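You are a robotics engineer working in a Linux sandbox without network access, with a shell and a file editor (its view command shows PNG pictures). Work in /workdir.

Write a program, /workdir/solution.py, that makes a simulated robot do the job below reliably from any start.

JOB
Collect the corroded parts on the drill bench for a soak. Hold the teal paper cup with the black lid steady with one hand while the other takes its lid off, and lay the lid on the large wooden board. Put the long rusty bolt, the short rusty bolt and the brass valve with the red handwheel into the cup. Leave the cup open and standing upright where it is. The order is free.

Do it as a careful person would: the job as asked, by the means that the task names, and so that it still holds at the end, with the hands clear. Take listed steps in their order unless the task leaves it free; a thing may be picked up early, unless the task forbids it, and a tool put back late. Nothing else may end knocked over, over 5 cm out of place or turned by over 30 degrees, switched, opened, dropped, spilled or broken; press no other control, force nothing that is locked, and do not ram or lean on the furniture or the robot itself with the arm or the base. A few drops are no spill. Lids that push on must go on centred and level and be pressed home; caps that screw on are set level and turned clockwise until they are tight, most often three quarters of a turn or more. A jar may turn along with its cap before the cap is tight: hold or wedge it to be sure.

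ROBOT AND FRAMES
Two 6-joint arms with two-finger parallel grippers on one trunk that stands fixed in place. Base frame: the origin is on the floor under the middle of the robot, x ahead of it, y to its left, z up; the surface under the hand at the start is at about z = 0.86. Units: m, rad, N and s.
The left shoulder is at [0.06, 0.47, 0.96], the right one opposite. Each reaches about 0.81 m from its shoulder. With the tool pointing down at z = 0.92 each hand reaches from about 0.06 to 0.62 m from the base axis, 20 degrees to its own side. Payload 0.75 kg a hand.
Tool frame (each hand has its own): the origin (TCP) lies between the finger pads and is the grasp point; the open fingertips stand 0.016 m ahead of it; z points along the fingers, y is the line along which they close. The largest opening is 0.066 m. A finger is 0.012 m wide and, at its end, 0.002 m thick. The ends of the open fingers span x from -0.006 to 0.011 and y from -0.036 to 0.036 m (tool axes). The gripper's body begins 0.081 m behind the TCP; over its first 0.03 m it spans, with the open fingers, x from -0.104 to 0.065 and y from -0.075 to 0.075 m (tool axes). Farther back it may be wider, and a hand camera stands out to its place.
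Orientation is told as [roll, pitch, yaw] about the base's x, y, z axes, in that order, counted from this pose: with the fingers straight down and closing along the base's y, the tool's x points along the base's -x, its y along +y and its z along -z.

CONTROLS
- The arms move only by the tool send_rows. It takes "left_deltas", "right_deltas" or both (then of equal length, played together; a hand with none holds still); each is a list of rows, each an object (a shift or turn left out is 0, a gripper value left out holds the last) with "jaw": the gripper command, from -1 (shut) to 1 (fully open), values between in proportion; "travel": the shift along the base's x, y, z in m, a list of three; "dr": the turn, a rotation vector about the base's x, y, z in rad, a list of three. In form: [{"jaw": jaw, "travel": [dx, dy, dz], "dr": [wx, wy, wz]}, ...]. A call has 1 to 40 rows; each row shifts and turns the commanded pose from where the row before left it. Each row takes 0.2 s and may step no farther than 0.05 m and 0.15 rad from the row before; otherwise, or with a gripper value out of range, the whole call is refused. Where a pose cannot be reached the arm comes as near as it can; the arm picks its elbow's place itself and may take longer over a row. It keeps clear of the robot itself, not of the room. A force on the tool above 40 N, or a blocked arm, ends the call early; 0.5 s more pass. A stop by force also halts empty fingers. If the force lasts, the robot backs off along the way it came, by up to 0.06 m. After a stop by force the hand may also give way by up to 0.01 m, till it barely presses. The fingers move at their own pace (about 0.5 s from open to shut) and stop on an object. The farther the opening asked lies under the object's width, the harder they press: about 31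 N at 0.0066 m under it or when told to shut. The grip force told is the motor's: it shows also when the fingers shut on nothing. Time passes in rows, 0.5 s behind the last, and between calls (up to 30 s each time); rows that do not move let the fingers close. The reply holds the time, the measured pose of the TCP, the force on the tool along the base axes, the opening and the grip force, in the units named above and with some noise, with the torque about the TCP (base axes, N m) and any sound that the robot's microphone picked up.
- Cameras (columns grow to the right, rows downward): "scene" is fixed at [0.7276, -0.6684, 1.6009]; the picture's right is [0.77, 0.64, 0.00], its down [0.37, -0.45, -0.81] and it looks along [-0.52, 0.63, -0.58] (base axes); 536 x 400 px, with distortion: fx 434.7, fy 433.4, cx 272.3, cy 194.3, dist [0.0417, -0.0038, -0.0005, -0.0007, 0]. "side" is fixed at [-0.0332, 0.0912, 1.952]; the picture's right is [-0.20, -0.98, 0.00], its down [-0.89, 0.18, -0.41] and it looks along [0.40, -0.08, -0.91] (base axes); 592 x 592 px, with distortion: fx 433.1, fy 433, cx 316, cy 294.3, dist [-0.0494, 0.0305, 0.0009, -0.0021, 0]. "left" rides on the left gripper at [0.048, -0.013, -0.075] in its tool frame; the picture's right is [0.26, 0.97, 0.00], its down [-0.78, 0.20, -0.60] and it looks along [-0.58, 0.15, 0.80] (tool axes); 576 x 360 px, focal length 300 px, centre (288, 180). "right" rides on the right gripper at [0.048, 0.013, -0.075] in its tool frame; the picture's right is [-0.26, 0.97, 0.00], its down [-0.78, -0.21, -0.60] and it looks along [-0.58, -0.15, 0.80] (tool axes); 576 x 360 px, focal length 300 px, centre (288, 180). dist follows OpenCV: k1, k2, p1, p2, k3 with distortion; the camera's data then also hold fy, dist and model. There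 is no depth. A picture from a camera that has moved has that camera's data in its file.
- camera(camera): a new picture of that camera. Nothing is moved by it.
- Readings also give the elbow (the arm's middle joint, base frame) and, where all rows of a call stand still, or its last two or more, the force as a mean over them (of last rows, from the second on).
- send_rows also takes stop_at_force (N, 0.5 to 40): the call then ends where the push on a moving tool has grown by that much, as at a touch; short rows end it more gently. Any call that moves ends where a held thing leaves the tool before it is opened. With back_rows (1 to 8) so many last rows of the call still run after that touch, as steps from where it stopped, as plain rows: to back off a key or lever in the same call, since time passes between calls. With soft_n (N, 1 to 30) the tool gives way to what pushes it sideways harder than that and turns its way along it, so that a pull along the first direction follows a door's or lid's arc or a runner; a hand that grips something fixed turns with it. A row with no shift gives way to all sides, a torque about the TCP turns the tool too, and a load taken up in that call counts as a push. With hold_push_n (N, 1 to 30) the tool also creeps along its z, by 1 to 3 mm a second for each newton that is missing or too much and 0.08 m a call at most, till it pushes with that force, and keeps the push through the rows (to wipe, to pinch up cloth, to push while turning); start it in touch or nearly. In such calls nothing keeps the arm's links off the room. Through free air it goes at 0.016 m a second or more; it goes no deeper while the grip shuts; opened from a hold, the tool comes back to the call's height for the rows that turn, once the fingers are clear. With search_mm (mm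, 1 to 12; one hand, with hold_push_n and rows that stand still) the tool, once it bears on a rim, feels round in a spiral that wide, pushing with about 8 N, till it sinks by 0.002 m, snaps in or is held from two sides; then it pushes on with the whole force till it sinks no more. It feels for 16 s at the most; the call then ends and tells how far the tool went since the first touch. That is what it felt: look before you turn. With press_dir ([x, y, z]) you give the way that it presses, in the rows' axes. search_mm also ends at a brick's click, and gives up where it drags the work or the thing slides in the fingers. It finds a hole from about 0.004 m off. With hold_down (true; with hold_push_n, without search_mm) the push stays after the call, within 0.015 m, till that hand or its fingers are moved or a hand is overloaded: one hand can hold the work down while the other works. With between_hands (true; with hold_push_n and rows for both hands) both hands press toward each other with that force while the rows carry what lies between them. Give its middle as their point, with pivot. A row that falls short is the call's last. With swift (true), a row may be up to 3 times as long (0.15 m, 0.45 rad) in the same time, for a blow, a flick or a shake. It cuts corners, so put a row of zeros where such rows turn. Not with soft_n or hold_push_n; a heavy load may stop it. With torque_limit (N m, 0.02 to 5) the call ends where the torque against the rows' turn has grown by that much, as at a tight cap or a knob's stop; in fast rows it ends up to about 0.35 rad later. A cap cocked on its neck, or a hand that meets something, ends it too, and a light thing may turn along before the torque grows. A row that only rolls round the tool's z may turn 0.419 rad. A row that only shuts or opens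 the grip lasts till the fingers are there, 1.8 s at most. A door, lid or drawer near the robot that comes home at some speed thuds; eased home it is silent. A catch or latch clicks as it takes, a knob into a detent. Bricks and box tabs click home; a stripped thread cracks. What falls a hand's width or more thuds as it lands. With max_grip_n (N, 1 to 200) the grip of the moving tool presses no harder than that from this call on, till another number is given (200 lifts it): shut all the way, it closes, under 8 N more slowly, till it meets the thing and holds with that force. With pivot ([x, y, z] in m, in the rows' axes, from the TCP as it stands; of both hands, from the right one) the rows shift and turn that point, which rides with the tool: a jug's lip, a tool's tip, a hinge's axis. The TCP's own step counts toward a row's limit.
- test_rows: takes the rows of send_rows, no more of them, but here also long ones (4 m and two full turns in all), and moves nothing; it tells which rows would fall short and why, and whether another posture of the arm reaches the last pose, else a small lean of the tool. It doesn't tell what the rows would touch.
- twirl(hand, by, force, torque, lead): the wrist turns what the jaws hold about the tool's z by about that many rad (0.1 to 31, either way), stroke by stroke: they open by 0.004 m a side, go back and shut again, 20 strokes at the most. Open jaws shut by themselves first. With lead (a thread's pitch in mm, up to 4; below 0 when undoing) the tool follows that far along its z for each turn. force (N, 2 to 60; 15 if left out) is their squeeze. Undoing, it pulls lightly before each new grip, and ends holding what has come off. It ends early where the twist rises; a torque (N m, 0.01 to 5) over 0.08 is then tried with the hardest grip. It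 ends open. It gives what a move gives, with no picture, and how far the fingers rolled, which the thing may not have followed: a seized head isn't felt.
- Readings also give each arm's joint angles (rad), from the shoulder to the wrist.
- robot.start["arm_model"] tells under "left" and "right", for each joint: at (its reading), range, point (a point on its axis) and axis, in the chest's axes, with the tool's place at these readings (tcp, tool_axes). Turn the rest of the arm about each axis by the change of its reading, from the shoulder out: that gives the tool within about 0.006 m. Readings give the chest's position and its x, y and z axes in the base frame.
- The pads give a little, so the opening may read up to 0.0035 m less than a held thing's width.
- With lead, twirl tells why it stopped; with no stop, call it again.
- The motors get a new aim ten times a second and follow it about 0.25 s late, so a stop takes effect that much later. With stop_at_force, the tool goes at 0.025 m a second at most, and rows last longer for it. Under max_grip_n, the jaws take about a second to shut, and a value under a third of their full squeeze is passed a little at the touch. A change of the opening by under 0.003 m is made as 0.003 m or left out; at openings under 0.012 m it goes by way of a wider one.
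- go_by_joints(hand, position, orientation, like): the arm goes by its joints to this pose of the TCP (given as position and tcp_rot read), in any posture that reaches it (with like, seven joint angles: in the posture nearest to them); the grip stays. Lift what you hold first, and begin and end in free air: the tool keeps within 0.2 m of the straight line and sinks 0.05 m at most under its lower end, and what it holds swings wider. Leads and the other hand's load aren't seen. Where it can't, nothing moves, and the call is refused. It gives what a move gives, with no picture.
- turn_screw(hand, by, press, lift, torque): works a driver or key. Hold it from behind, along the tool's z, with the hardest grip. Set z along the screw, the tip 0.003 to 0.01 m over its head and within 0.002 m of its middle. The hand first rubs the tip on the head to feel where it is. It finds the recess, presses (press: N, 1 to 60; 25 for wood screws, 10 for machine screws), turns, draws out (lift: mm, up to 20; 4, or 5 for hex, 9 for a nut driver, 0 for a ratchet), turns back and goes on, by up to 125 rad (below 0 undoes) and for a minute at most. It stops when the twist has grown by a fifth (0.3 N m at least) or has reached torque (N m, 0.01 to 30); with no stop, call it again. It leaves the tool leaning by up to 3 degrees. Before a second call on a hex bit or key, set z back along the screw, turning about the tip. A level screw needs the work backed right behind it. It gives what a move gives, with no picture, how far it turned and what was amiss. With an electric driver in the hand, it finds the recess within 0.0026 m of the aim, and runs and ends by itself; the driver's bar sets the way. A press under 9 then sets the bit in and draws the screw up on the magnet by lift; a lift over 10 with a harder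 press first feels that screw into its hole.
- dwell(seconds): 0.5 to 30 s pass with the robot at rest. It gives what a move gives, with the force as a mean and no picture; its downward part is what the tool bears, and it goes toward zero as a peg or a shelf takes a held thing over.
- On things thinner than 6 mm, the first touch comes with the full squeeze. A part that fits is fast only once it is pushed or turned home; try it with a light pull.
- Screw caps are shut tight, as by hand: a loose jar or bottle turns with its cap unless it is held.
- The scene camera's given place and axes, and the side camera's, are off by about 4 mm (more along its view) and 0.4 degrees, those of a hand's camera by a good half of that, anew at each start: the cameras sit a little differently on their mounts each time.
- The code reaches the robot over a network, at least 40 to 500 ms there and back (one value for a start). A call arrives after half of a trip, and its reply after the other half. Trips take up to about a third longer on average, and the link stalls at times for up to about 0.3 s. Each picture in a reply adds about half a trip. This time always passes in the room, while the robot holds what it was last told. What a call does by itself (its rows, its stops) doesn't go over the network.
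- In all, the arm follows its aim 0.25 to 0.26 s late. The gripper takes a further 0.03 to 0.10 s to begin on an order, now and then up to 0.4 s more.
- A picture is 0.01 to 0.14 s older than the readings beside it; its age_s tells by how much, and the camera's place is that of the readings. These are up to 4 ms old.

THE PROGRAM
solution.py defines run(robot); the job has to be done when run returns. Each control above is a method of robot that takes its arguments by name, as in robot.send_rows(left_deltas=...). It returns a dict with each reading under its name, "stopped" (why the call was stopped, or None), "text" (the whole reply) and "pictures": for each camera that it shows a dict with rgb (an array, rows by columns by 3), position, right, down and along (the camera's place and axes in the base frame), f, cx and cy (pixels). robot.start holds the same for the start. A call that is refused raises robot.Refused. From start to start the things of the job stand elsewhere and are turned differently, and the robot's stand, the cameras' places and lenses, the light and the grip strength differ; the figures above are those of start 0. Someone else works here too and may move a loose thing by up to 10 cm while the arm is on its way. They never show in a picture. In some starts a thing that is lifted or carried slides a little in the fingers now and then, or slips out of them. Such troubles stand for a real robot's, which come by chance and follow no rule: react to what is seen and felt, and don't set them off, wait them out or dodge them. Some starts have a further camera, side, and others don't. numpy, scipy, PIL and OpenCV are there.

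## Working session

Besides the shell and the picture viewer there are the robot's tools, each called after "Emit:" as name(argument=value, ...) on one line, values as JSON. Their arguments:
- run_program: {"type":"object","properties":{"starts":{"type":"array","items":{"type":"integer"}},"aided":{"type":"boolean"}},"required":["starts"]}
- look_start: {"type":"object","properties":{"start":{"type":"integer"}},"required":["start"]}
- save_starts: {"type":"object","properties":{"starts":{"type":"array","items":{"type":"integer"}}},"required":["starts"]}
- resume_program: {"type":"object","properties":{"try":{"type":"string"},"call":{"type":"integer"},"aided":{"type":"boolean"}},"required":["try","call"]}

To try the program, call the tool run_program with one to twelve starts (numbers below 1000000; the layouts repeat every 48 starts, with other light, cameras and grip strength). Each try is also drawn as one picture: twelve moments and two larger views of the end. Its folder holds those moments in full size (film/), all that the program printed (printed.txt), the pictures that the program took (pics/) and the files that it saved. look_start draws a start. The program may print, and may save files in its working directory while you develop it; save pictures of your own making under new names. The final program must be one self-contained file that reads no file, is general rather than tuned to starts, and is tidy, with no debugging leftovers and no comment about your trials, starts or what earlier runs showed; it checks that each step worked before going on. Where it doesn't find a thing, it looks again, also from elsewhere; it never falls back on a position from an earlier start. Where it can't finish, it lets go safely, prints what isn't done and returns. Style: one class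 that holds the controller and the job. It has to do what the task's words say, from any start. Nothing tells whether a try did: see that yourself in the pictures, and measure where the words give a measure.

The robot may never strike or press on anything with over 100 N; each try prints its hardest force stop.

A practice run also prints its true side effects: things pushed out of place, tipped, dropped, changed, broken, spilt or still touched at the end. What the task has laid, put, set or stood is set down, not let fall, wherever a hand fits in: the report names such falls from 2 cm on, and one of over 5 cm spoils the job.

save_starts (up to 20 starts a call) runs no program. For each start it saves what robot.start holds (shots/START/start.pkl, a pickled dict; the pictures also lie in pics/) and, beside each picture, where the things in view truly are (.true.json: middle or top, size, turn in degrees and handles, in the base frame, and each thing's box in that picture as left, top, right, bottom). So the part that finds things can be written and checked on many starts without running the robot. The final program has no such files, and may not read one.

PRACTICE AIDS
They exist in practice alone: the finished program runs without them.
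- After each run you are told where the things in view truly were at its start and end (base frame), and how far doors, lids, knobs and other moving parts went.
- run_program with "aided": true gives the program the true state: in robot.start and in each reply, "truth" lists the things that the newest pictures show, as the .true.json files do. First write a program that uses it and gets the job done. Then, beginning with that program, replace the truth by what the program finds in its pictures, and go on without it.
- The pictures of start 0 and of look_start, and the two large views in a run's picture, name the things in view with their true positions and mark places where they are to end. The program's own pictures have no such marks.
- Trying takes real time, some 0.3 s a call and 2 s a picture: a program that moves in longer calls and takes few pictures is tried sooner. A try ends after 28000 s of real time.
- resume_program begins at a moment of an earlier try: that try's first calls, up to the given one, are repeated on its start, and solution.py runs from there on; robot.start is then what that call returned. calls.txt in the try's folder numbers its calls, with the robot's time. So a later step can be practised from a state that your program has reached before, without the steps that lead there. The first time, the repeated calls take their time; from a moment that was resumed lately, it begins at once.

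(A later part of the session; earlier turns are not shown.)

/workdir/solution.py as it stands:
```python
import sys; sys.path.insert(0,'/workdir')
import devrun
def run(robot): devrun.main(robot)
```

Emit:
run_program(starts=[0,3], aided=true)

```text
start 0: the program crashed; ended at 64 s after 45 calls; force stops 0; side effects: none; picture: runs/025_start0/film.png
truly, at the start (base frame, m): paper coffee cup middle [0.369, 0.18, 0.941], turned -114.0 degrees; long rusty bolt middle [0.371, -0.006, 0.868], turned -19.0 degrees; short rusty bolt middle [0.361, -0.186, 0.868], turned -65.0 degrees; tarnished brass valve middle [0.513, -0.227, 0.888], turned -69.0 degrees; drill vise screw middle [0.453, 0.455, 1.07], turned to -0.0 degrees (shut 0.0, open 2520.0); drill vise jaw middle [0.53, 0.455, 1.069], slid to -0.0 (shut 0.0, open 0.028); drill press switch middle [0.52, 0.455, 1.331], turned to -0.0 degrees (shut 0.0, open 50.0); drill press chuck middle [0.585, 0.455, 1.212], turned to 0.0 degrees (shut 0.0, open 360.0); drill press table middle [0.59, 0.455, 1.041], slid to 0.06 (shut 0.0, open 0.08); drill press quill middle [0.585, 0.455, 1.303], slid to -0.0 (shut 0.0, open 0.07); cup lid middle [0.369, 0.18, 1.032], turned -114.0 degrees; drill press feed lever middle [0.62, 0.369, 1.33], turned to -0.0 degrees (shut 0.0, open 160.0); pine block middle [0.59, -0.4, 0.875], turned 0.0 degrees; table crank middle [0.72, 0.383, 1.068], turned to -0.0 degrees (shut -2160.0, open 720.0)
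truly, at the end (base frame, m): paper coffee cup middle [0.369, 0.18, 0.941], turned -114.0 degrees; long rusty bolt middle [0.371, -0.006, 0.868], turned -19.0 degrees; short rusty bolt middle [0.361, -0.186, 0.868], turned -65.0 degrees; tarnished brass valve middle [0.513, -0.227, 0.888], turned -69.0 degrees; oak board middle [0.65, -0.1, 0.875], turned 0.0 degrees; drill vise screw middle [0.453, 0.455, 1.07], turned to -0.0 degrees (shut 0.0, open 2520.0); pine block middle [0.59, -0.4, 0.875], turned 0.0 degrees; drill press switch middle [0.52, 0.455, 1.331], turned to -0.0 degrees (shut 0.0, open 50.0); drill vise jaw middle [0.53, 0.455, 1.069], slid to -0.0 (shut 0.0, open 0.028); cup lid middle [0.369, 0.18, 1.032], turned -114.0 degrees; drill press chuck middle [0.585, 0.455, 1.212], turned to 0.0 degrees (shut 0.0, open 360.0); drill press quill middle [0.585, 0.455, 1.303], slid to -0.0 (shut 0.0, open 0.07); drill press table middle [0.59, 0.455, 1.041], slid to 0.06 (shut 0.0, open 0.08); drill press feed lever middle [0.62, 0.369, 1.33], turned to -0.0 degrees (shut 0.0, open 160.0)
truly, parts that move: drill vise screw turns from 0 (shut) to 2520 (open) degrees: -0 at the start, -0 to -0 on the way, -0 at the end; drill vise jaw slides from 0 (shut) to 28 (open) mm: -0 at the start, -0 to -0 on the way, -0 at the end; drill press switch turns from 0 (shut) to 50 (open) degrees: -0 at the start, -0 to -0 on the way, -0 at the end; drill press chuck turns from 0 (shut) to 360 (open) degrees: 0 at the start, 0 to 0 on the way, 0 at the end; drill press table slides from 0 (shut) to 80 (open) mm: 60 at the start, 60 to 60 on the way, 60 at the end; drill press quill slides from 0 (shut) to 70 (open) mm: -0 at the start, -0 to -0 on the way, -0 at the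 end; drill press feed lever turns from 0 (shut) to 160 (open) degrees: -0 at the start, -0 to -0 on the way, -0 at the end; table crank turns from -2160 (shut) to 720 (open) degrees: -0 at the start, -0 to -0 on the way, -0 at the end
Traceback (most recent call last):
  File "solution.py", line 3, in run
    def run(robot): devrun.main(robot)
                    ~~~~~~~~~~~^^^^^^^
  File "/workdir/devrun.py", line 79, in main
    try: (f or Dev.work)(j)
         ~~~~~~~~~~~~~~~^^^
  File "/workdir/main.py", line 1411, in work
    if not self.prepare() or not self.hold_cup():
           ~~~~~~~~~~~~^^
  File "/workdir/devrun.py", line 58, in g
    if n in('prepare',): s.p('drill',mm(s.drill),s.tr('drill press table')); s.dump('prep')
                                                 ~~~~^^^^^^^^^^^^^^^^^^^^^
  File "/workdir/devrun.py", line 18, in tr
    def tr(s,*names): return ' '.join(f"{n}{mm(s.truth[n]['centre'])}y{s.truth[n]['yaw']:.0f}t{s.truth[n]['tilt']}" for n in names or ('cup','lid') if n in s.truth)
                             ~~~~~~~~^^^^^^^^^^^^^^^^^^^^^^^^^^^^^^^^^^^^^^^^^^^^^^^^^^^^^^^^^^^^^^^^^^^^^^^^^^^^^^^^^^^^^^^^^^^^^^^^^^^^^^^^^^^^^^^^^^^^^^^^^^^^^^^
  File "/workdir/devrun.py", line 18, in <genexpr>
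    def tr(s,*names): return ' '.join(f"{n}{mm(s.truth[n]['centre'])}y{s.truth[n]['yaw']:.0f}t{s.truth[n]['tilt']}" for n in names or ('cup','lid') if n in s.truth)
                                                                       ~~~~~~~~~~^^^^^^^
KeyError: 'yaw'

start 3: the program crashed; ended at 70 s after 41 calls; force stops 0; side effects: none; picture: runs/025_start3/film.png
truly, at the start (base frame, m): paper coffee cup middle [0.325, 0.034, 0.941], turned 58.0 degrees; long rusty bolt middle [0.397, -0.165, 0.868], turned 163.0 degrees; short rusty bolt middle [0.436, -0.261, 0.868], turned -69.0 degrees; tarnished brass valve middle [0.299, -0.414, 0.888], turned 77.0 degrees; drill vise screw middle [0.403, 0.455, 1.07], turned to -0.0 degrees (shut 0.0, open 2520.0); drill vise jaw middle [0.48, 0.455, 1.069], slid to -0.0 (shut 0.0, open 0.028); drill press chuck middle [0.535, 0.455, 1.212], turned to 0.0 degrees (shut 0.0, open 360.0); drill press switch middle [0.47, 0.455, 1.331], turned to -0.0 degrees (shut 0.0, open 50.0); drill press table middle [0.54, 0.455, 1.041], slid to 0.06 (shut 0.0, open 0.08); drill press quill middle [0.535, 0.455, 1.303], slid to -0.0 (shut 0.0, open 0.07); cup lid middle [0.325, 0.034, 1.032], turned 58.0 degrees; drill press feed lever middle [0.57, 0.369, 1.33], turned to -0.0 degrees (shut 0.0, open 160.0); table crank middle [0.67, 0.383, 1.068], turned to -0.0 degrees (shut -2160.0, open 720.0)
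truly, at the end (base frame, m): paper coffee cup middle [0.325, 0.034, 0.941], turned 58.0 degrees; long rusty bolt middle [0.397, -0.165, 0.868], turned 163.0 degrees; short rusty bolt middle [0.436, -0.261, 0.868], turned -69.0 degrees; tarnished brass valve middle [0.299, -0.414, 0.888], turned 77.0 degrees; drill vise screw middle [0.403, 0.455, 1.07], turned to -0.0 degrees (shut 0.0, open 2520.0); oak board middle [0.6, -0.1, 0.875], turned 0.0 degrees; drill press switch middle [0.47, 0.455, 1.331], turned to -0.0 degrees (shut 0.0, open 50.0); cup lid middle [0.325, 0.034, 1.032], turned 58.0 degrees; drill vise jaw middle [0.48, 0.455, 1.069], slid to -0.0 (shut 0.0, open 0.028); drill press chuck middle [0.535, 0.455, 1.212], turned to 0.0 degrees (shut 0.0, open 360.0); drill press quill middle [0.535, 0.455, 1.303], slid to -0.0 (shut 0.0, open 0.07); pine block middle [0.5, -0.439, 0.875], turned 0.0 degrees; drill press table middle [0.54, 0.455, 1.041], slid to 0.06 (shut 0.0, open 0.08); drill press feed lever middle [0.57, 0.369, 1.33], turned to -0.0 degrees (shut 0.0, open 160.0)
truly, parts that move: drill vise screw turns from 0 (shut) to 2520 (open) degrees: -0 at the start, -0 to -0 on the way, -0 at the end; drill vise jaw slides from 0 (shut) to 28 (open) mm: -0 at the start, -0 to -0 on the way, -0 at the end; drill press chuck turns from 0 (shut) to 360 (open) degrees: 0 at the start, 0 to 0 on the way, 0 at the end; drill press switch turns from 0 (shut) to 50 (open) degrees: -0 at the start, -0 to -0 on the way, -0 at the end; drill press table slides from 0 (shut) to 80 (open) mm: 60 at the start, 60 to 60 on the way, 60 at the end; drill press quill slides from 0 (shut) to 70 (open) mm: -0 at the start, -0 to -0 on the way, -0 at the end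; drill press feed lever turns from 0 (shut) to 160 (open) degrees: -0 at the start, -0 to -0 on the way, -0 at the end; table crank turns from -2160 (shut) to 720 (open) degrees: -0 at the start, -0 to -0 on the way, -0 at the end
Traceback (most recent call last):
  File "solution.py", line 3, in run
    def run(robot): devrun.main(robot)
                    ~~~~~~~~~~~^^^^^^^
  File "/workdir/devrun.py", line 79, in main
    try: (f or Dev.work)(j)
         ~~~~~~~~~~~~~~~^^^
  File "/workdir/main.py", line 1411, in work
    if not self.prepare() or not self.hold_cup():
           ~~~~~~~~~~~~^^
  File "/workdir/devrun.py", line 58, in g
    if n in('prepare',): s.p('drill',mm(s.drill),s.tr('drill press table')); s.dump('prep')
                                                 ~~~~^^^^^^^^^^^^^^^^^^^^^
  File "/workdir/devrun.py", line 18, in tr
    def tr(s,*names): return ' '.join(f"{n}{mm(s.truth[n]['centre'])}y{s.truth[n]['yaw']:.0f}t{s.truth[n]['tilt']}" for n in names or ('cup','lid') if n in s.truth)
                             ~~~~~~~~^^^^^^^^^^^^^^^^^^^^^^^^^^^^^^^^^^^^^^^^^^^^^^^^^^^^^^^^^^^^^^^^^^^^^^^^^^^^^^^^^^^^^^^^^^^^^^^^^^^^^^^^^^^^^^^^^^^^^^^^^^^^^^^
  File "/workdir/devrun.py", line 18, in <genexpr>
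    def tr(s,*names): return ' '.join(f"{n}{mm(s.truth[n]['centre'])}y{s.truth[n]['yaw']:.0f}t{s.truth[n]['tilt']}" for n in names or ('cup','lid') if n in s.truth)
                                                                       ~~~~~~~~~~^^^^^^^
KeyError: 'yaw'
```

```bash
cd /workdir && sed -i "s/s.tr('drill press table')/s.truth.get('drill press table',{}).get('centre')/" devrun.py && for r in runs/025*; do echo $r; grep -v '^ *File\|^    \|Traceback' $r/log.txt | cut -c1-200; done
```

```text
runs/025_start0
  3     4   sight left True False [365,179,941] [0. 0.] cup[369,180,941]y-114t0
  7     9   sight left True False [371,178,941] [-0.  0.] cup[369,180,941]y-114t0
 12    16   sight left True False [371,179,941] [-0.  0.] cup[369,180,941]y-114t0
 15    20   sight left True False [371,180,941] [-0.  0.] cup[369,180,941]y-114t0
 15    20  <calibrate(left,4) True from 0 
 19    27  <rest(left) True from 15 
 23    32   sight right True False [373,182,941] [-0.  0.] cup[369,180,941]y-114t0
 28    40   sight right True False [371,180,941] [-0. -0.] cup[369,180,941]y-114t0
 32    46   sight right True False [371,180,941] [-0. -0.] cup[369,180,941]y-114t0
 34    49   sight right True False [371,180,941] [-0. -0.] cup[369,180,941]y-114t0
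 34    49  <calibrate(right,4) True from 19 
 34    49  cal left [-0.06 -0.11  0.02 -0.6  -0.92 -0.82] [ 0.4  1.3 -4.8] sd [0.16 0.14 0.11 0.06 0.06 0.2 ] [0.3 0.3 0.5]
 34    49  cal right [-1.37 -0.54  0.52  2.82  0.28  3.91] [ 0.6 -1.4 -4.3] sd [0.09 0.12 0.17 0.1  0.1  0.28] [0.5 0.6 0.8]
 35    49   notice scene w0.076 l:[-5,10]-1d f0.88m0.12b0.04c0.98 s:[-5,12]0d f0.87m0.12b0.06c0.97
 36    49   notice side w0.076 v:[-4,-1]-1d f0.78m0.06b0.18c0.76
 39    56    notice right w0.076 s:[-1,-1]-1d f0.88m0.12b0.03c0.98
 39    56   <look_at([356,-174]) view from 36 
 41    59    notice right w0.076 l:[0,0]-1d f0.93m0.06b0.04c0.96
 41    59   <look_at([366,4]) view from 39 
 43    61    notice right w0.076 s:[-1,1]0d f0.91m0.03b0.08c0.76 v:[0,-2]0d f0.89m0.05b0.44c0.83
 43    61   <look_at([509,-228]) view from 41 
 43    61  <survey(['long bolt', 'short bolt', 'valve']) True from 34 
 45    64    notice right w0.076
 45    64   <look_at([651,-103,860],0.36) view from 43 
 45    64  <find_board() True from 43 cup[369,180,941]y-114t0 lid[369,180,1032]y-114t0
 45    64 <prepare() True from 0 cup[369,180,941]y-114t0 lid[369,180,1032]y-114t0
KeyError: 'yaw'

 45    64 END ['long bolt', 'short bolt', 'valve'] cpu15 cup[369,180,941]y-114t0 lid[369,180,1032]y-114t0 long bolt[371,-6,868]y-19t3 short bolt[361,-186,868]y-65t4 valve[513,-227,888]y-69t0
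runs/025_start3
  5     7   sight left True False [327,33,941] [0. 0.] cup[325,34,941]y58t0
 10    15   sight left True False [317,35,941] [0. 0.] cup[325,34,941]y58t0
 14    22   sight left True False [317,34,941] [0. 0.] cup[325,34,941]y58t0
 16    26   sight left True False [316,34,941] [0. 0.] cup[325,34,941]y58t0
 16    26  <calibrate(left,4) True from 0 
 20    35  <rest(left) True from 16 
 23    39   sight right True False [319,35,941] [0. 0.] cup[325,34,941]y58t0
 28    47   sight right True False [322,36,941] [-0.  0.] cup[325,34,941]y58t0
 32    54   sight right True False [320,36,940] [-0.  0.] cup[325,34,941]y58t0
 34    57   sight right True False [321,36,941] [-0.  0.] cup[325,34,941]y58t0
 34    57  <calibrate(right,4) True from 20 
 34    57  cal left [ 0.49 -0.13  0.29 -1.18  1.02  2.52] [-0.6 -0.9 -0.6] sd [0.2  0.16 0.16 0.08 0.06 0.2 ] [0.4 0.3 0.8]
 34    57  cal right [ 0.99 -0.13 -0.06 -1.18 -0.07 -0.28] [-0.5  2.  -1.7] sd [0.18 0.16 0.17 0.08 0.06 0.26] [0.6 0.6 0.9]
 35    57   notice scene w0.076 s:[-7,12]-1d f0.85m0.15b0.03c0.70
 36    57   notice side w0.080 v:[-9,2]0d f0.67m0.08b0.08c0.78
 39    66    notice right w0.076 l:[-3,3]1d f0.94m0.05b0.06c0.96 s:[-3,4]-0d f0.89m0.10b0.05c0.97 v:[0,4]-1d f0.64m0.15b0.06c0.54
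 39    66   <look_at([429,-249]) view from 36 
 39    66  <survey(['long bolt', 'short bolt', 'valve']) True from 34 
 41    70    notice right w0.076 s:[-2,3]1d f0.88m0.03b0.10c0.74
 41    70   <look_at([588,-97,860],0.36) view from 39 
 41    70  <find_board() True from 39 cup[325,34,941]y58t0 lid[325,34,1032]y58t0
 41    70 <prepare() True from 0 cup[325,34,941]y58t0 lid[325,34,1032]y58t0
KeyError: 'yaw'

 41    70 END ['long bolt', 'short bolt', 'valve'] cpu15 cup[325,34,941]y58t0 lid[325,34,1032]y58t0 long bolt[397,-165,868]y163t3 short bolt[436,-261,868]y-69t4 valve[299,-414,888]y77t0
```

Emit:
run_program(starts=[0,3], aided=true)

```text
start 0: the program ran to its end; ended at 199 s after 130 calls; force stops 0; side effects: coffee cup is still touched; picture: runs/026_start0/film.png
truly, at the start (base frame, m): paper coffee cup middle [0.369, 0.18, 0.941], turned -114.0 degrees; long rusty bolt middle [0.371, -0.006, 0.868], turned -19.0 degrees; short rusty bolt middle [0.361, -0.186, 0.868], turned -65.0 degrees; tarnished brass valve middle [0.513, -0.227, 0.888], turned -69.0 degrees; drill vise screw middle [0.453, 0.455, 1.07], turned to -0.0 degrees (shut 0.0, open 2520.0); drill vise jaw middle [0.53, 0.455, 1.069], slid to -0.0 (shut 0.0, open 0.028); drill press switch middle [0.52, 0.455, 1.331], turned to -0.0 degrees (shut 0.0, open 50.0); drill press chuck middle [0.585, 0.455, 1.212], turned to 0.0 degrees (shut 0.0, open 360.0); drill press table middle [0.59, 0.455, 1.041], slid to 0.06 (shut 0.0, open 0.08); drill press quill middle [0.585, 0.455, 1.303], slid to -0.0 (shut 0.0, open 0.07); cup lid middle [0.369, 0.18, 1.032], turned -114.0 degrees; drill press feed lever middle [0.62, 0.369, 1.33], turned to -0.0 degrees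 (shut 0.0, open 160.0); pine block middle [0.59, -0.4, 0.875], turned 0.0 degrees; table crank middle [0.72, 0.383, 1.068], turned to -0.0 degrees (shut -2160.0, open 720.0)
truly, at the end (base frame, m): paper coffee cup middle [0.376, 0.182, 0.944], turned -108.0 degrees; long rusty bolt middle [0.371, -0.006, 0.868], turned -19.0 degrees; short rusty bolt middle [0.361, -0.186, 0.868], turned -65.0 degrees; tarnished brass valve middle [0.513, -0.227, 0.888], turned -69.0 degrees; cup lid middle [0.437, 0.343, 0.889], turned -61.0 degrees; drill vise screw middle [0.453, 0.455, 1.07], turned to -0.0 degrees (shut 0.0, open 2520.0); drill vise jaw middle [0.53, 0.455, 1.069], slid to -0.0 (shut 0.0, open 0.028); spring clamp middle [0.296, -0.105, 0.711], turned 0.0 degrees; drill press table middle [0.59, 0.455, 1.041], slid to 0.06 (shut 0.0, open 0.08); drill press chuck middle [0.585, 0.455, 1.212], turned to 0.0 degrees (shut 0.0, open 360.0); drill press feed lever middle [0.62, 0.369, 1.33], turned to -0.0 degrees (shut 0.0, open 160.0); drill press switch middle [0.52, 0.455, 1.331], turned to -0.0 degrees (shut 0.0, open 50.0); oak board middle [0.65, -0.1, 0.875], turned 0.0 degrees; table crank middle [0.72, 0.383, 1.068], turned to -0.0 degrees (shut -2160.0, open 720.0); drill press quill middle [0.585, 0.455, 1.303], slid to -0.0 (shut 0.0, open 0.07)
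truly, parts that move: drill vise screw turns from 0 (shut) to 2520 (open) degrees: -0 at the start, -0 to -0 on the way, -0 at the end; drill vise jaw slides from 0 (shut) to 28 (open) mm: -0 at the start, -0 to -0 on the way, -0 at the end; drill press switch turns from 0 (shut) to 50 (open) degrees: -0 at the start, -0 to -0 on the way, -0 at the end; drill press chuck turns from 0 (shut) to 360 (open) degrees: 0 at the start, 0 to 0 on the way, 0 at the end; drill press table slides from 0 (shut) to 80 (open) mm: 60 at the start, 60 to 60 on the way, 60 at the end; drill press quill slides from 0 (shut) to 70 (open) mm: -0 at the start, -0 to -0 on the way, -0 at the end; drill press feed lever turns from 0 (shut) to 160 (open) degrees: -0 at the start, -0 to -0 on the way, -0 at the end; table crank turns from -2160 (shut) to 720 (open) degrees: -0 at the start, -0 to -0 on the way, -0 at the end

start 3: the program ran to its end; ended at 172 s after 106 calls; force stops 0; side effects: coffee cup is still touched; picture: runs/026_start3/film.png
truly, at the start (base frame, m): paper coffee cup middle [0.325, 0.034, 0.941], turned 58.0 degrees; long rusty bolt middle [0.397, -0.165, 0.868], turned 163.0 degrees; short rusty bolt middle [0.436, -0.261, 0.868], turned -69.0 degrees; tarnished brass valve middle [0.299, -0.414, 0.888], turned 77.0 degrees; drill vise screw middle [0.403, 0.455, 1.07], turned to -0.0 degrees (shut 0.0, open 2520.0); drill vise jaw middle [0.48, 0.455, 1.069], slid to -0.0 (shut 0.0, open 0.028); drill press chuck middle [0.535, 0.455, 1.212], turned to 0.0 degrees (shut 0.0, open 360.0); drill press switch middle [0.47, 0.455, 1.331], turned to -0.0 degrees (shut 0.0, open 50.0); drill press table middle [0.54, 0.455, 1.041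], slid to 0.06 (shut 0.0, open 0.08); drill press quill middle [0.535, 0.455, 1.303], slid to -0.0 (shut 0.0, open 0.07); cup lid middle [0.325, 0.034, 1.032], turned 58.0 degrees; drill press feed lever middle [0.57, 0.369, 1.33], turned to -0.0 degrees (shut 0.0, open 160.0); table crank middle [0.67, 0.383, 1.068], turned to -0.0 degrees (shut -2160.0, open 720.0)
truly, at the end (base frame, m): paper coffee cup middle [0.333, 0.036, 0.944], turned 61.0 degrees; long rusty bolt middle [0.397, -0.165, 0.868], turned 163.0 degrees; short rusty bolt middle [0.436, -0.261, 0.868], turned -69.0 degrees; tarnished brass valve middle [0.299, -0.414, 0.888], turned 77.0 degrees; cup lid middle [0.35, 0.203, 0.868], turned 112.0 degrees; spring clamp middle [0.246, -0.105, 0.711], turned 0.0 degrees; oak board middle [0.6, -0.1, 0.875], turned 0.0 degrees; spring clamp middle [0.246, -0.23, 0.711], turned 0.0 degrees
truly, parts that move: drill vise screw turns from 0 (shut) to 2520 (open) degrees: -0 at the start, -0 to -0 on the way, -0 at the end; drill vise jaw slides from 0 (shut) to 28 (open) mm: -0 at the start, -0 to -0 on the way, -0 at the end; drill press chuck turns from 0 (shut) to 360 (open) degrees: 0 at the start, 0 to 0 on the way, 0 at the end; drill press switch turns from 0 (shut) to 50 (open) degrees: -0 at the start, -0 to -0 on the way, -0 at the end; drill press table slides from 0 (shut) to 80 (open) mm: 60 at the start, 60 to 60 on the way, 60 at the end; drill press quill slides from 0 (shut) to 70 (open) mm: -0 at the start, -0 to -0 on the way, -0 at the end; drill press feed lever turns from 0 (shut) to 160 (open) degrees: -0 at the start, -0 to -0 on the way, -0 at the end; table crank turns from -2160 (shut) to 720 (open) degrees: -0 at the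 start, -0 to -0 on the way, -0 at the end
```

```bash
cd /workdir && for r in runs/026*; do echo $r; sed -n '/^ *[0-9]* *[0-9]* drill/,$p' $r/log.txt | cut -c1-200; done
```

```text
runs/026_start0
 48    67 drill [600,450,0,600,450,0] [0.59, 0.455, 1.041]
 53    74  sight left True False [371,179,941] [-0. -0.] cup[369,180,941]y-114t0
 55    76  sight left True False [371,179,941] [-0.1 -0. ] cup[369,180,941]y-114t0
 59    84  closed l [363,188,888] F [-5.  6.  1.] op 0.0608 8.1 cup[371,178,941]y-113t0 lid[372,178,1032]y-113t0
 59    84 <hold_cup() True from 48 cup[371,178,941]y-113t0 lid[372,178,1032]y-113t0
 63    89   sight right True False [375,178,940] [0.1 0.2] cup[372,178,941]y-113t0
 73   102   NOTE send_rows None ['heard: pop']
 74   104   NOTE send_rows None ['heard: snap']
 78   113   closed r [382,144,1048] F [  1. -11.   4.] op 0.0 7.4 cup[382,188,944]y-105t7 lid[386,199,1033]y-104t8
 79   116  <take_lid(0) False from 59 cup[375,180,943]y-108t5 lid[378,188,1033]y-106t5
 83   120   sight right True False [379,181,941] [1.1 4.9] cup[375,180,943]y-108t5
 91   132   NOTE send_rows None ['heard: pop']
 95   141   closed r [378,164,1062] F [-5. -9.  2.] op 0.0 0.1 cup[376,180,944]y-108t6 lid[437,343,889]y-61t30
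 96   143  <take_lid(0.002) False from 79 cup[376,180,944]y-108t6 lid[437,343,889]y-61t30
100   148   sight right True False [380,180,942] [2.  5.3] cup[376,180,944]y-108t5
112   169   closed r [378,164,1063] F [ -9. -13.  -1.] op 0.0 0.0 cup[374,181,944]y-109t7 lid[437,343,889]y-61t30
113   172  <take_lid(0.003) False from 96 cup[375,181,944]y-109t7 lid[437,343,889]y-61t30
117   176   sight right True False [379,181,942] [1.1 6.8] cup[375,181,944]y-109t6
129   197   closed r [375,169,1064] F [-1. -3.  2.] op 0.0 24.3 cup[376,182,944]y-108t7 lid[437,343,889]y-61t30
130   199  <take_lid(0.004) False from 113 cup[376,182,944]y-108t7 lid[437,343,889]y-61t30
130   199 <open_cup() False from 59 cup[376,182,944]y-108t7 lid[437,343,889]y-61t30
130   199 END ['long bolt', 'short bolt', 'valve'] cpu18 cup[376,182,944]y-108t7 lid[437,343,889]y-61t30 long bolt[371,-6,868]y-19t3 short bolt[361,-186,868]y-65t4 valve[513,-227,888]y-69t0
runs/026_start3
 41    68 drill [530,450,0,540,450,0] [0.54, 0.455, 1.041]
 47    78  sight left True False [320,35,941] [-0.  0.] cup[325,34,941]y58t0
 49    81  sight left True False [320,35,941] [-0.  0.] cup[325,34,941]y58t0
 53    90  closed l [314,46,888] F [-4.  6.  6.] op 0.0601 9.4 cup[327,33,941]y59t0 lid[327,33,1032]y59t0
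 53    90 <hold_cup() True from 41 cup[327,33,941]y59t0 lid[327,33,1032]y59t0
 57    96   sight right False  [320,35,941] [-0.  0.] cup[327,33,941]y59t0
 61   100    sight right False  [320,35,941] [-0.  0.] cup[327,32,941]y59t0
 63   104    sight right False  [320,35,941] [-0.  0.] cup[327,32,941]y59t0
 65   106    sight right True False [323,41,937] [-0.3  2.8] cup[327,32,941]y59t0
 65   106   <calibrate(right,1) True from 59 
 65   106  <take_lid(0) False from 53 cup[327,32,941]y59t0 lid[327,32,1032]y59t0
 70   114   sight right False  [323,41,937] [-0.3  2.8] cup[327,32,941]y59t0
 74   118    sight right True False [326,36,939] [0.5 0.8] cup[328,32,941]y59t0
 74   118   <calibrate(right,1) True from 72 
 74   118  <take_lid(0.002) False from 65 cup[328,32,941]y59t0 lid[328,32,1032]y59t0
 77   122   sight right True False [326,34,940] [0.7 0.7] cup[328,32,941]y59t0
 87   140  <take_lid(0.003) False from 74 cup[331,35,943]y60t3 lid[334,39,1033]y60t3
 90   143   sight right True False [328,38,941] [2.2 3.2] cup[331,34,943]y60t3
100   159   NOTE send_rows None ['heard: pop']
101   160   NOTE send_rows None ['heard: snap']
103   165   NOTE send_rows None ['heard: pop']
105   169   closed r [312,23,1057] F [-3. -7.  2.] op 0.0 16.6 cup[333,36,944]y61t7 lid[350,203,868]y112t180
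106   171  <take_lid(0.004) False from 87 cup[333,36,944]y61t7 lid[350,203,868]y112t180
106   171 <open_cup() False from 53 cup[333,36,944]y61t7 lid[350,203,868]y112t180
106   171 END ['long bolt', 'short bolt', 'valve'] cpu22 cup[333,36,944]y61t7 lid[350,203,868]y112t180 long bolt[397,-165,868]y163t3 short bolt[436,-261,868]y-69t4 valve[299,-414,888]y77t0
```

View /workdir/runs/026_start0/film.png

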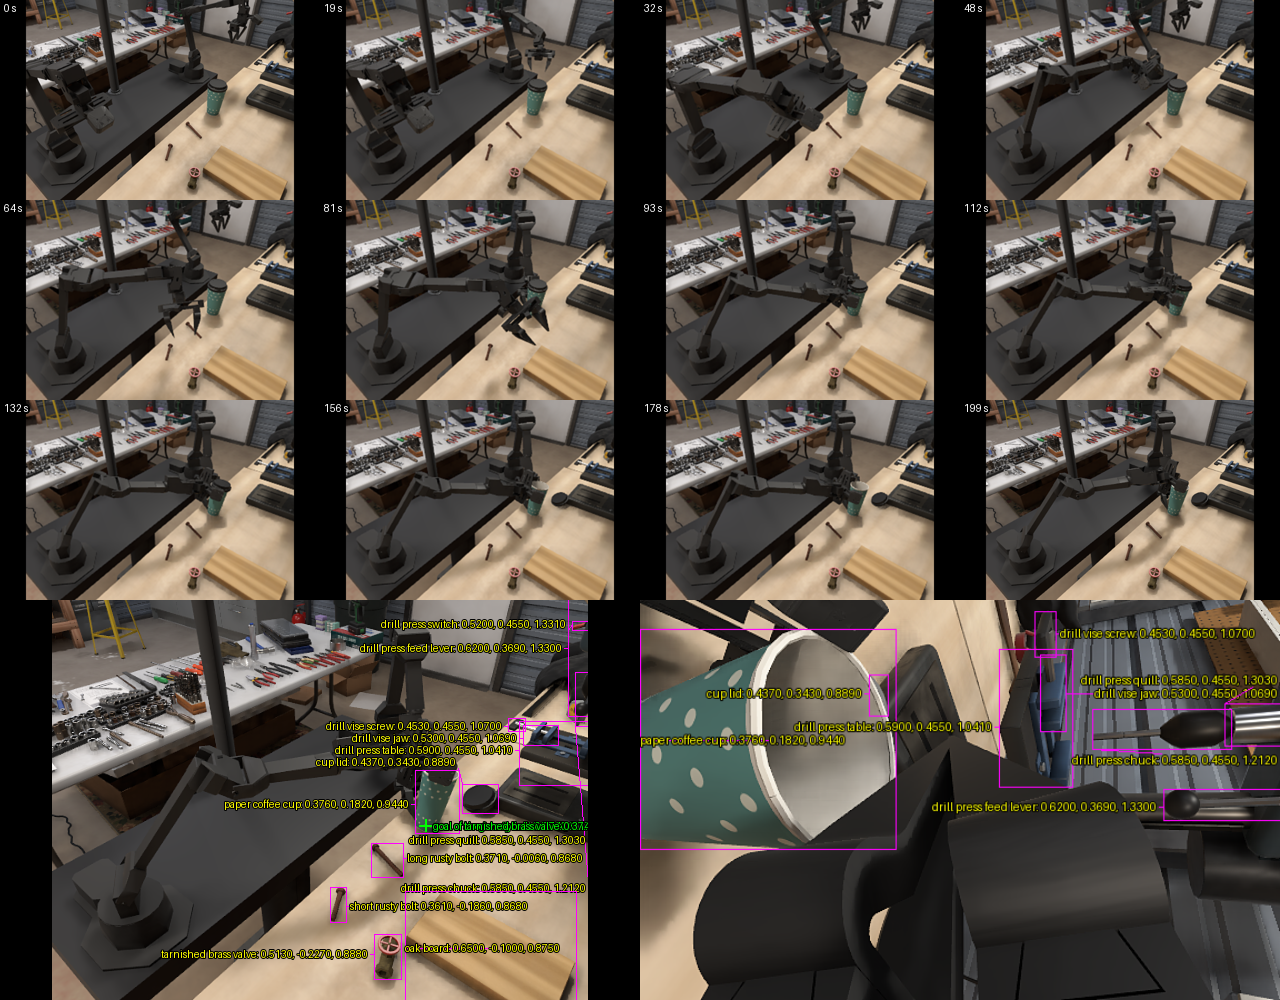

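```bash
cd /workdir && for r in 018 019 020; do echo == $r; cat runs/${r}_start2/solution.py | tail -n +4 | cut -c1-260; cut -c1-170 runs/${r}_start2/log.txt | head -40; done
```

```text
== 018
    j=Dev(robot); j.restore('/workdir/runs/017_start2/snap.pkl'); h='right'
    j.open(h,.04); out=heading_of(j.cup[:3]-SHOULDER[h]); first=True
    for dip,r in ((15,.045),(15,.043),(15,.041),(25,.044),(25,.042),(5,.043),(5,.041)):
        opts=[SimpleNamespace(heading=out+by,dip=np.radians(dip),roll=ro,cost=abs(by)) for by in np.arange(-.6,.61,.15) for ro in (np.pi/2,-np.pi/2)]
        for o in opts: o.poses=[j.lid_grip(o,.09,0),j.lid_grip(o,.04),j.lid_grip(o,.04,.05)]
        g=j.begin(h,j.plan(h,opts,j.world(h,('cup',))))
        j.doubt_cup(.003,.03); j.sight_cup(j.look(h))
        j.glide(h,*j.lid_grip(g,.055),step=.01,within=.0012)
        j.glide(h,*j.lid_grip(g,r),step=.004,within=.0008); j.show(h,f'dip {dip} r {r} roll {g.roll:.1f} by {g.heading-out:.2f} err {mm(j.pose(h)[0]-j.lid_grip(g,r)[0])}')
        j.close(h,6); j.look(h); j.show(h,'closed')
        j.open(h,.04); j.glide(h,*j.lid_grip(g,.09),step=.01)
    j.look('side');j.show(h)
 53    72 sight right True False [336,56,940] [0.4 0.5] cup[338,57,941]y3t0
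 61    82 dip 15 r 0.045 roll 1.6 by 0.30 err [0,0,2] r [327,-1,1035] F [2. 2. 3.] op 0.04 0.1 cup[338,56,941]y3t0 lid[338,56,1032]y3t0
 64    87 closed r [328,0,1035] F [-3. -5.  1.] op 0.0 11.4 cup[339,58,942]y3t2 lid[340,60,1033]y3t2
 68    92 sight right True False [338,57,940] [1.4 1.8] cup[339,58,942]y3t2
 72    98 dip 15 r 0.043 roll 1.6 by 0.30 err [0,1,0] r [330,5,1034] F [-3. -4.  2.] op 0.04 0.1 cup[339,57,942]y3t2 lid[341,59,1033]y3t2
 75   105 closed r [331,6,1037] F [-2. -6.  2.] op 0.0228 4.5 cup[340,59,942]y3t3 lid[342,63,1033]y3t3
 79   110 sight right True False [338,57,940] [1.7 2.5] cup[340,59,942]y3t2
 84   117 dip 15 r 0.041 roll 1.6 by 0.30 err [0,0,0] r [331,8,1035] F [-2. -3.  4.] op 0.0399 0.6 cup[340,59,942]y3t3 lid[341,62,1033]y3t3
 89   126 closed r [336,8,1038] F [ -4. -10.   1.] op 0.0096 4.3 cup[344,61,943]y4t4 lid[347,67,1033]y5t4
 94   134 sight right True False [339,59,940] [1.7 3.3] cup[341,59,942]y3t3
100   143 dip 25 r 0.044 roll -1.6 by 0.30 err [0,1,0] r [332,11,1038] F [-1. -4.  4.] op 0.0396 0.2 cup[340,58,942]y3t3 lid[343,62,1033]y3t3
103   150 closed r [336,11,1042] F [-0. -4.  4.] op 0.0199 4.4 cup[342,60,943]y3t4 lid[346,65,1033]y4t4
107   155 sight right True False [340,59,940] [2.1 3.2] cup[341,59,943]y3t3
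112   162 dip 25 r 0.042 roll -1.6 by 0.30 err [0,0,0] r [334,12,1038] F [-3. -4.  2.] op 0.0398 0.0 cup[341,59,942]y3t3 lid[344,62,1033]y3t3
115   166 closed r [334,9,1043] F [ 3.  3. -0.] op 0.0179 7.3 cup[342,60,943]y3t4 lid[345,64,1033]y4t4
121   175 sight right True False [339,57,941] [2.2 2.7] cup[341,59,943]y3t3
128   185 dip 5 r 0.043 roll 1.6 by 0.00 err [-1,0,-1] r [314,9,1034] F [7. 6. 0.] op 0.0399 0.2 cup[340,58,943]y2t3 lid[344,62,1033]y3t3
129   189 NOTE send_rows None ['heard: pop']
131   190 closed r [315,8,1037] F [ 4.  7. -6.] op 0.0 9.5 cup[341,59,943]y2t4 lid[350,67,1031]y10t4
135   194 sight right True False [338,57,942] [2.4 2.9] cup[340,59,943]y2t4
141   202 dip 5 r 0.041 roll 1.6 by 0.00 err [0,-1,0] r [316,11,1035] F [ 4.  7. -6.] op 0.04 0.2 cup[340,59,943]y2t4 lid[350,67,1031]y10t3
144   207 closed r [317,11,1036] F [-4. -8.  3.] op 0.0 13.2 cup[341,60,943]y2t4 lid[351,70,1031]y10t4
147   211  r [292,-32,1035] F [-3. -6.  7.] op 0.04 0.0 cup[337,49,944]y-1t6 lid[342,46,1033]y6t6
== 019
    j=Dev(robot); j.restore('/workdir/runs/017_start2/snap.pkl'); h='right'
    j.open(h,.04); out=heading_of(j.cup[:3]-SHOULDER[h]); first=True
    dip,r,force=25,.043,8
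    opts=[SimpleNamespace(heading=out+by,dip=np.radians(dip),roll=ro,cost=abs(by)) for by in np.arange(-.6,.61,.15) for ro in (np.pi/2,-np.pi/2)]
    for o in opts: o.poses=[j.lid_grip(o,.09,0),j.lid_grip(o,.04),j.lid_grip(o,.04,.05)]
    g=j.begin(h,j.plan(h,opts,j.world(h,('cup',))))
    j.doubt_cup(.003,.03); j.sight_cup(j.look(h))
    j.glide(h,*j.lid_grip(g,.055),step=.01,within=.0012)
    j.glide(h,*j.lid_grip(g,r),step=.004,within=.0008); j.show(h,f'dip {dip} r {r} roll {g.roll:.1f} by {g.heading-out:.2f} err {mm(j.pose(h)[0]-j.lid_grip(g,r)[0])}')
    j.close(h,force); j.look(h); j.show(h,'closed')
    for k in range(5):
        j.shift(h,[0,0,.005],step=.002); j.look(h); j.show(h,'lift')
    j.shift(h,[0,0,.04],step=.004); j.look(h); j.show(h,'lift')
    j.shift(h,[0,-.1,.0],step=.02); j.look(h); j.show(h,'carry')
    j.look('side');j.show(h)
 54    73 sight right True False [337,56,940] [0.  1.3] cup[338,57,941]y3t0
 61    83 dip 25 r 0.043 roll -1.6 by 0.30 err [0,0,0] r [327,6,1036] F [2. 2. 3.] op 0.04 0.0 cup[338,56,941]y3t0 lid[338,56,1032]y3t0
 64    91 closed r [331,7,1041] F [-2. -3.  4.] op 0.0179 9.2 cup[340,59,942]y3t2 lid[341,62,1033]y3t2
 66    92 lift r [330,7,1041] F [-2. -3.  4.] op 0.0178 8.2 cup[340,59,942]y3t2 lid[341,62,1033]y3t2
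 68    94 lift r [329,7,1042] F [-2. -3.  4.] op 0.0178 9.0 cup[339,59,942]y3t2 lid[340,62,1033]y3t2
 70    96 lift r [329,6,1043] F [-2. -3.  4.] op 0.0178 8.5 cup[339,58,943]y3t2 lid[340,62,1033]y3t2
 71    98 NOTE send_rows stopped in row 3 (right hand): the held thing left the tool; the commanded pose is now the measured one ['heard: pop', 'stopped in row 3 (right h
 72    98 lift r [329,6,1055] F [-2. -3.  4.] op 0.0004 0.0 cup[339,58,942]y3t2 lid[343,62,1031]y6t2
 74   100 lift r [330,7,1067] F [-2. -3.  4.] op 0.0004 0.0 cup[339,58,942]y3t2 lid[344,62,1031]y6t2
 76   103 lift r [330,7,1116] F [-2. -3.  4.] op 0.0004 0.0 cup[339,58,942]y3t2 lid[344,62,1031]y6t2
 78   106 carry r [327,-91,1128] F [-2. -3.  4.] op 0.0004 0.0 cup[339,58,942]y3t2 lid[344,62,1031]y6t2
 79   106  r [327,-91,1128] F [-2. -3.  4.] op 0.0004 0.0 cup[339,58,942]y3t2 lid[344,62,1031]y6t2
== 020
    j=Dev(robot); j.restore('/workdir/runs/017_start2/snap.pkl'); h='right'
    j.open(h); out=heading_of(j.cup[:3]-SHOULDER[h]); first=True
    dip,r,force=15,.021,10
    def grip(g,r,up=0):
        axes=cup_axes(j.cup)@tool_axes(g.heading,g.dip,g.roll)
        return on_cup(j.cup,g.heading+np.pi,CUP_RIM+.0125+up,r)-TIP*axes[:,2],axes
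    opts=[SimpleNamespace(heading=out+by,dip=np.radians(dip),roll=ro,cost=abs(by)) for by in np.arange(-.6,.61,.15) for ro in (0,)]
    for o in opts: o.poses=[grip(o,.09,0),grip(o,.02),grip(o,.02,.05)]
    g=j.begin(h,j.plan(h,opts,j.world(h,('cup',))))
    j.doubt_cup(.003,.03); j.sight_cup(j.look(h))
    j.glide(h,*grip(g,.04),step=.01,within=.0012)
    j.glide(h,*grip(g,r),step=.004,within=.0008); j.look(h); j.show(h,f'dip {dip} r {r} roll {g.roll:.1f} by {g.heading-out:.2f} err {mm(j.pose(h)[0]-grip(g,r)[0])}')
    j.close(h,force); j.look(h); j.show(h,'closed')
    j.shift(h,[0,0,.02],step=.002); j.look(h); j.show(h,'lift')
    j.shift(h,[0,0,.02],step=.004); j.look(h); j.show(h,'lift')
    for k in range(3):
        j.call('dwell',seconds=8); j.show(h,'dwell')
    j.shift(h,[0,-.1,.0],step=.02); j.look(h); j.show(h,'carry')
    j.look('side');j.show(h)
 54    73 sight right False  [334,57,940] [-0.  -0.1] cup[338,57,941]y3t0
 61    82 dip 15 r 0.021 roll 0.0 by 0.30 err [3,-2,1] r [331,19,1039] F [-1. -2.  0.] op 0.066 0.0 cup[341,61,942]y3t3 lid[343,65,1033]y3t3
 64    85 closed r [330,19,1038] F [ 7. -3.  9.] op 0.0658 9.2 cup[341,61,942]y3t3 lid[343,65,1033]y3t3
 65    89 NOTE send_rows stopped in row 9 (right hand): the held thing left the tool; the commanded pose is now the measured one ['stopped in row 9 (right hand): the held
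 66    89 lift r [329,17,1054] F [ 7. -3.  9.] op 0.0453 2.5 cup[340,60,942]y2t3 lid[341,64,1033]y1t3
 68    91 lift r [329,17,1082] F [ 7. -3.  9.] op 0.0128 0.1 cup[340,60,942]y2t2 lid[342,63,1033]y1t2
 69   100 dwell r [329,17,1085] F [ 3.  4. -6.] op 0.0 24.2 cup[340,59,942]y2t2 lid[342,63,1033]y1t2
 70   109 dwell r [329,17,1088] F [ 4.  5. -4.] op 0.0 24.1 cup[340,59,942]y2t2 lid[342,62,1033]y1t2
 71   118 dwell r [328,17,1090] F [ 3.  3. -3.] op 0.0 24.0 cup[340,59,942]y2t2 lid[342,62,1033]y1t2
 73   120 carry r [325,-82,1101] F [ 3.  3. -3.] op 0.0 23.8 cup[340,59,942]y2t2 lid[341,62,1033]y1t2
 74   120  r [325,-82,1101] F [ 3.  3. -3.] op 0.0 23.8 cup[340,59,942]y2t2 lid[341,62,1033]y1t2
```

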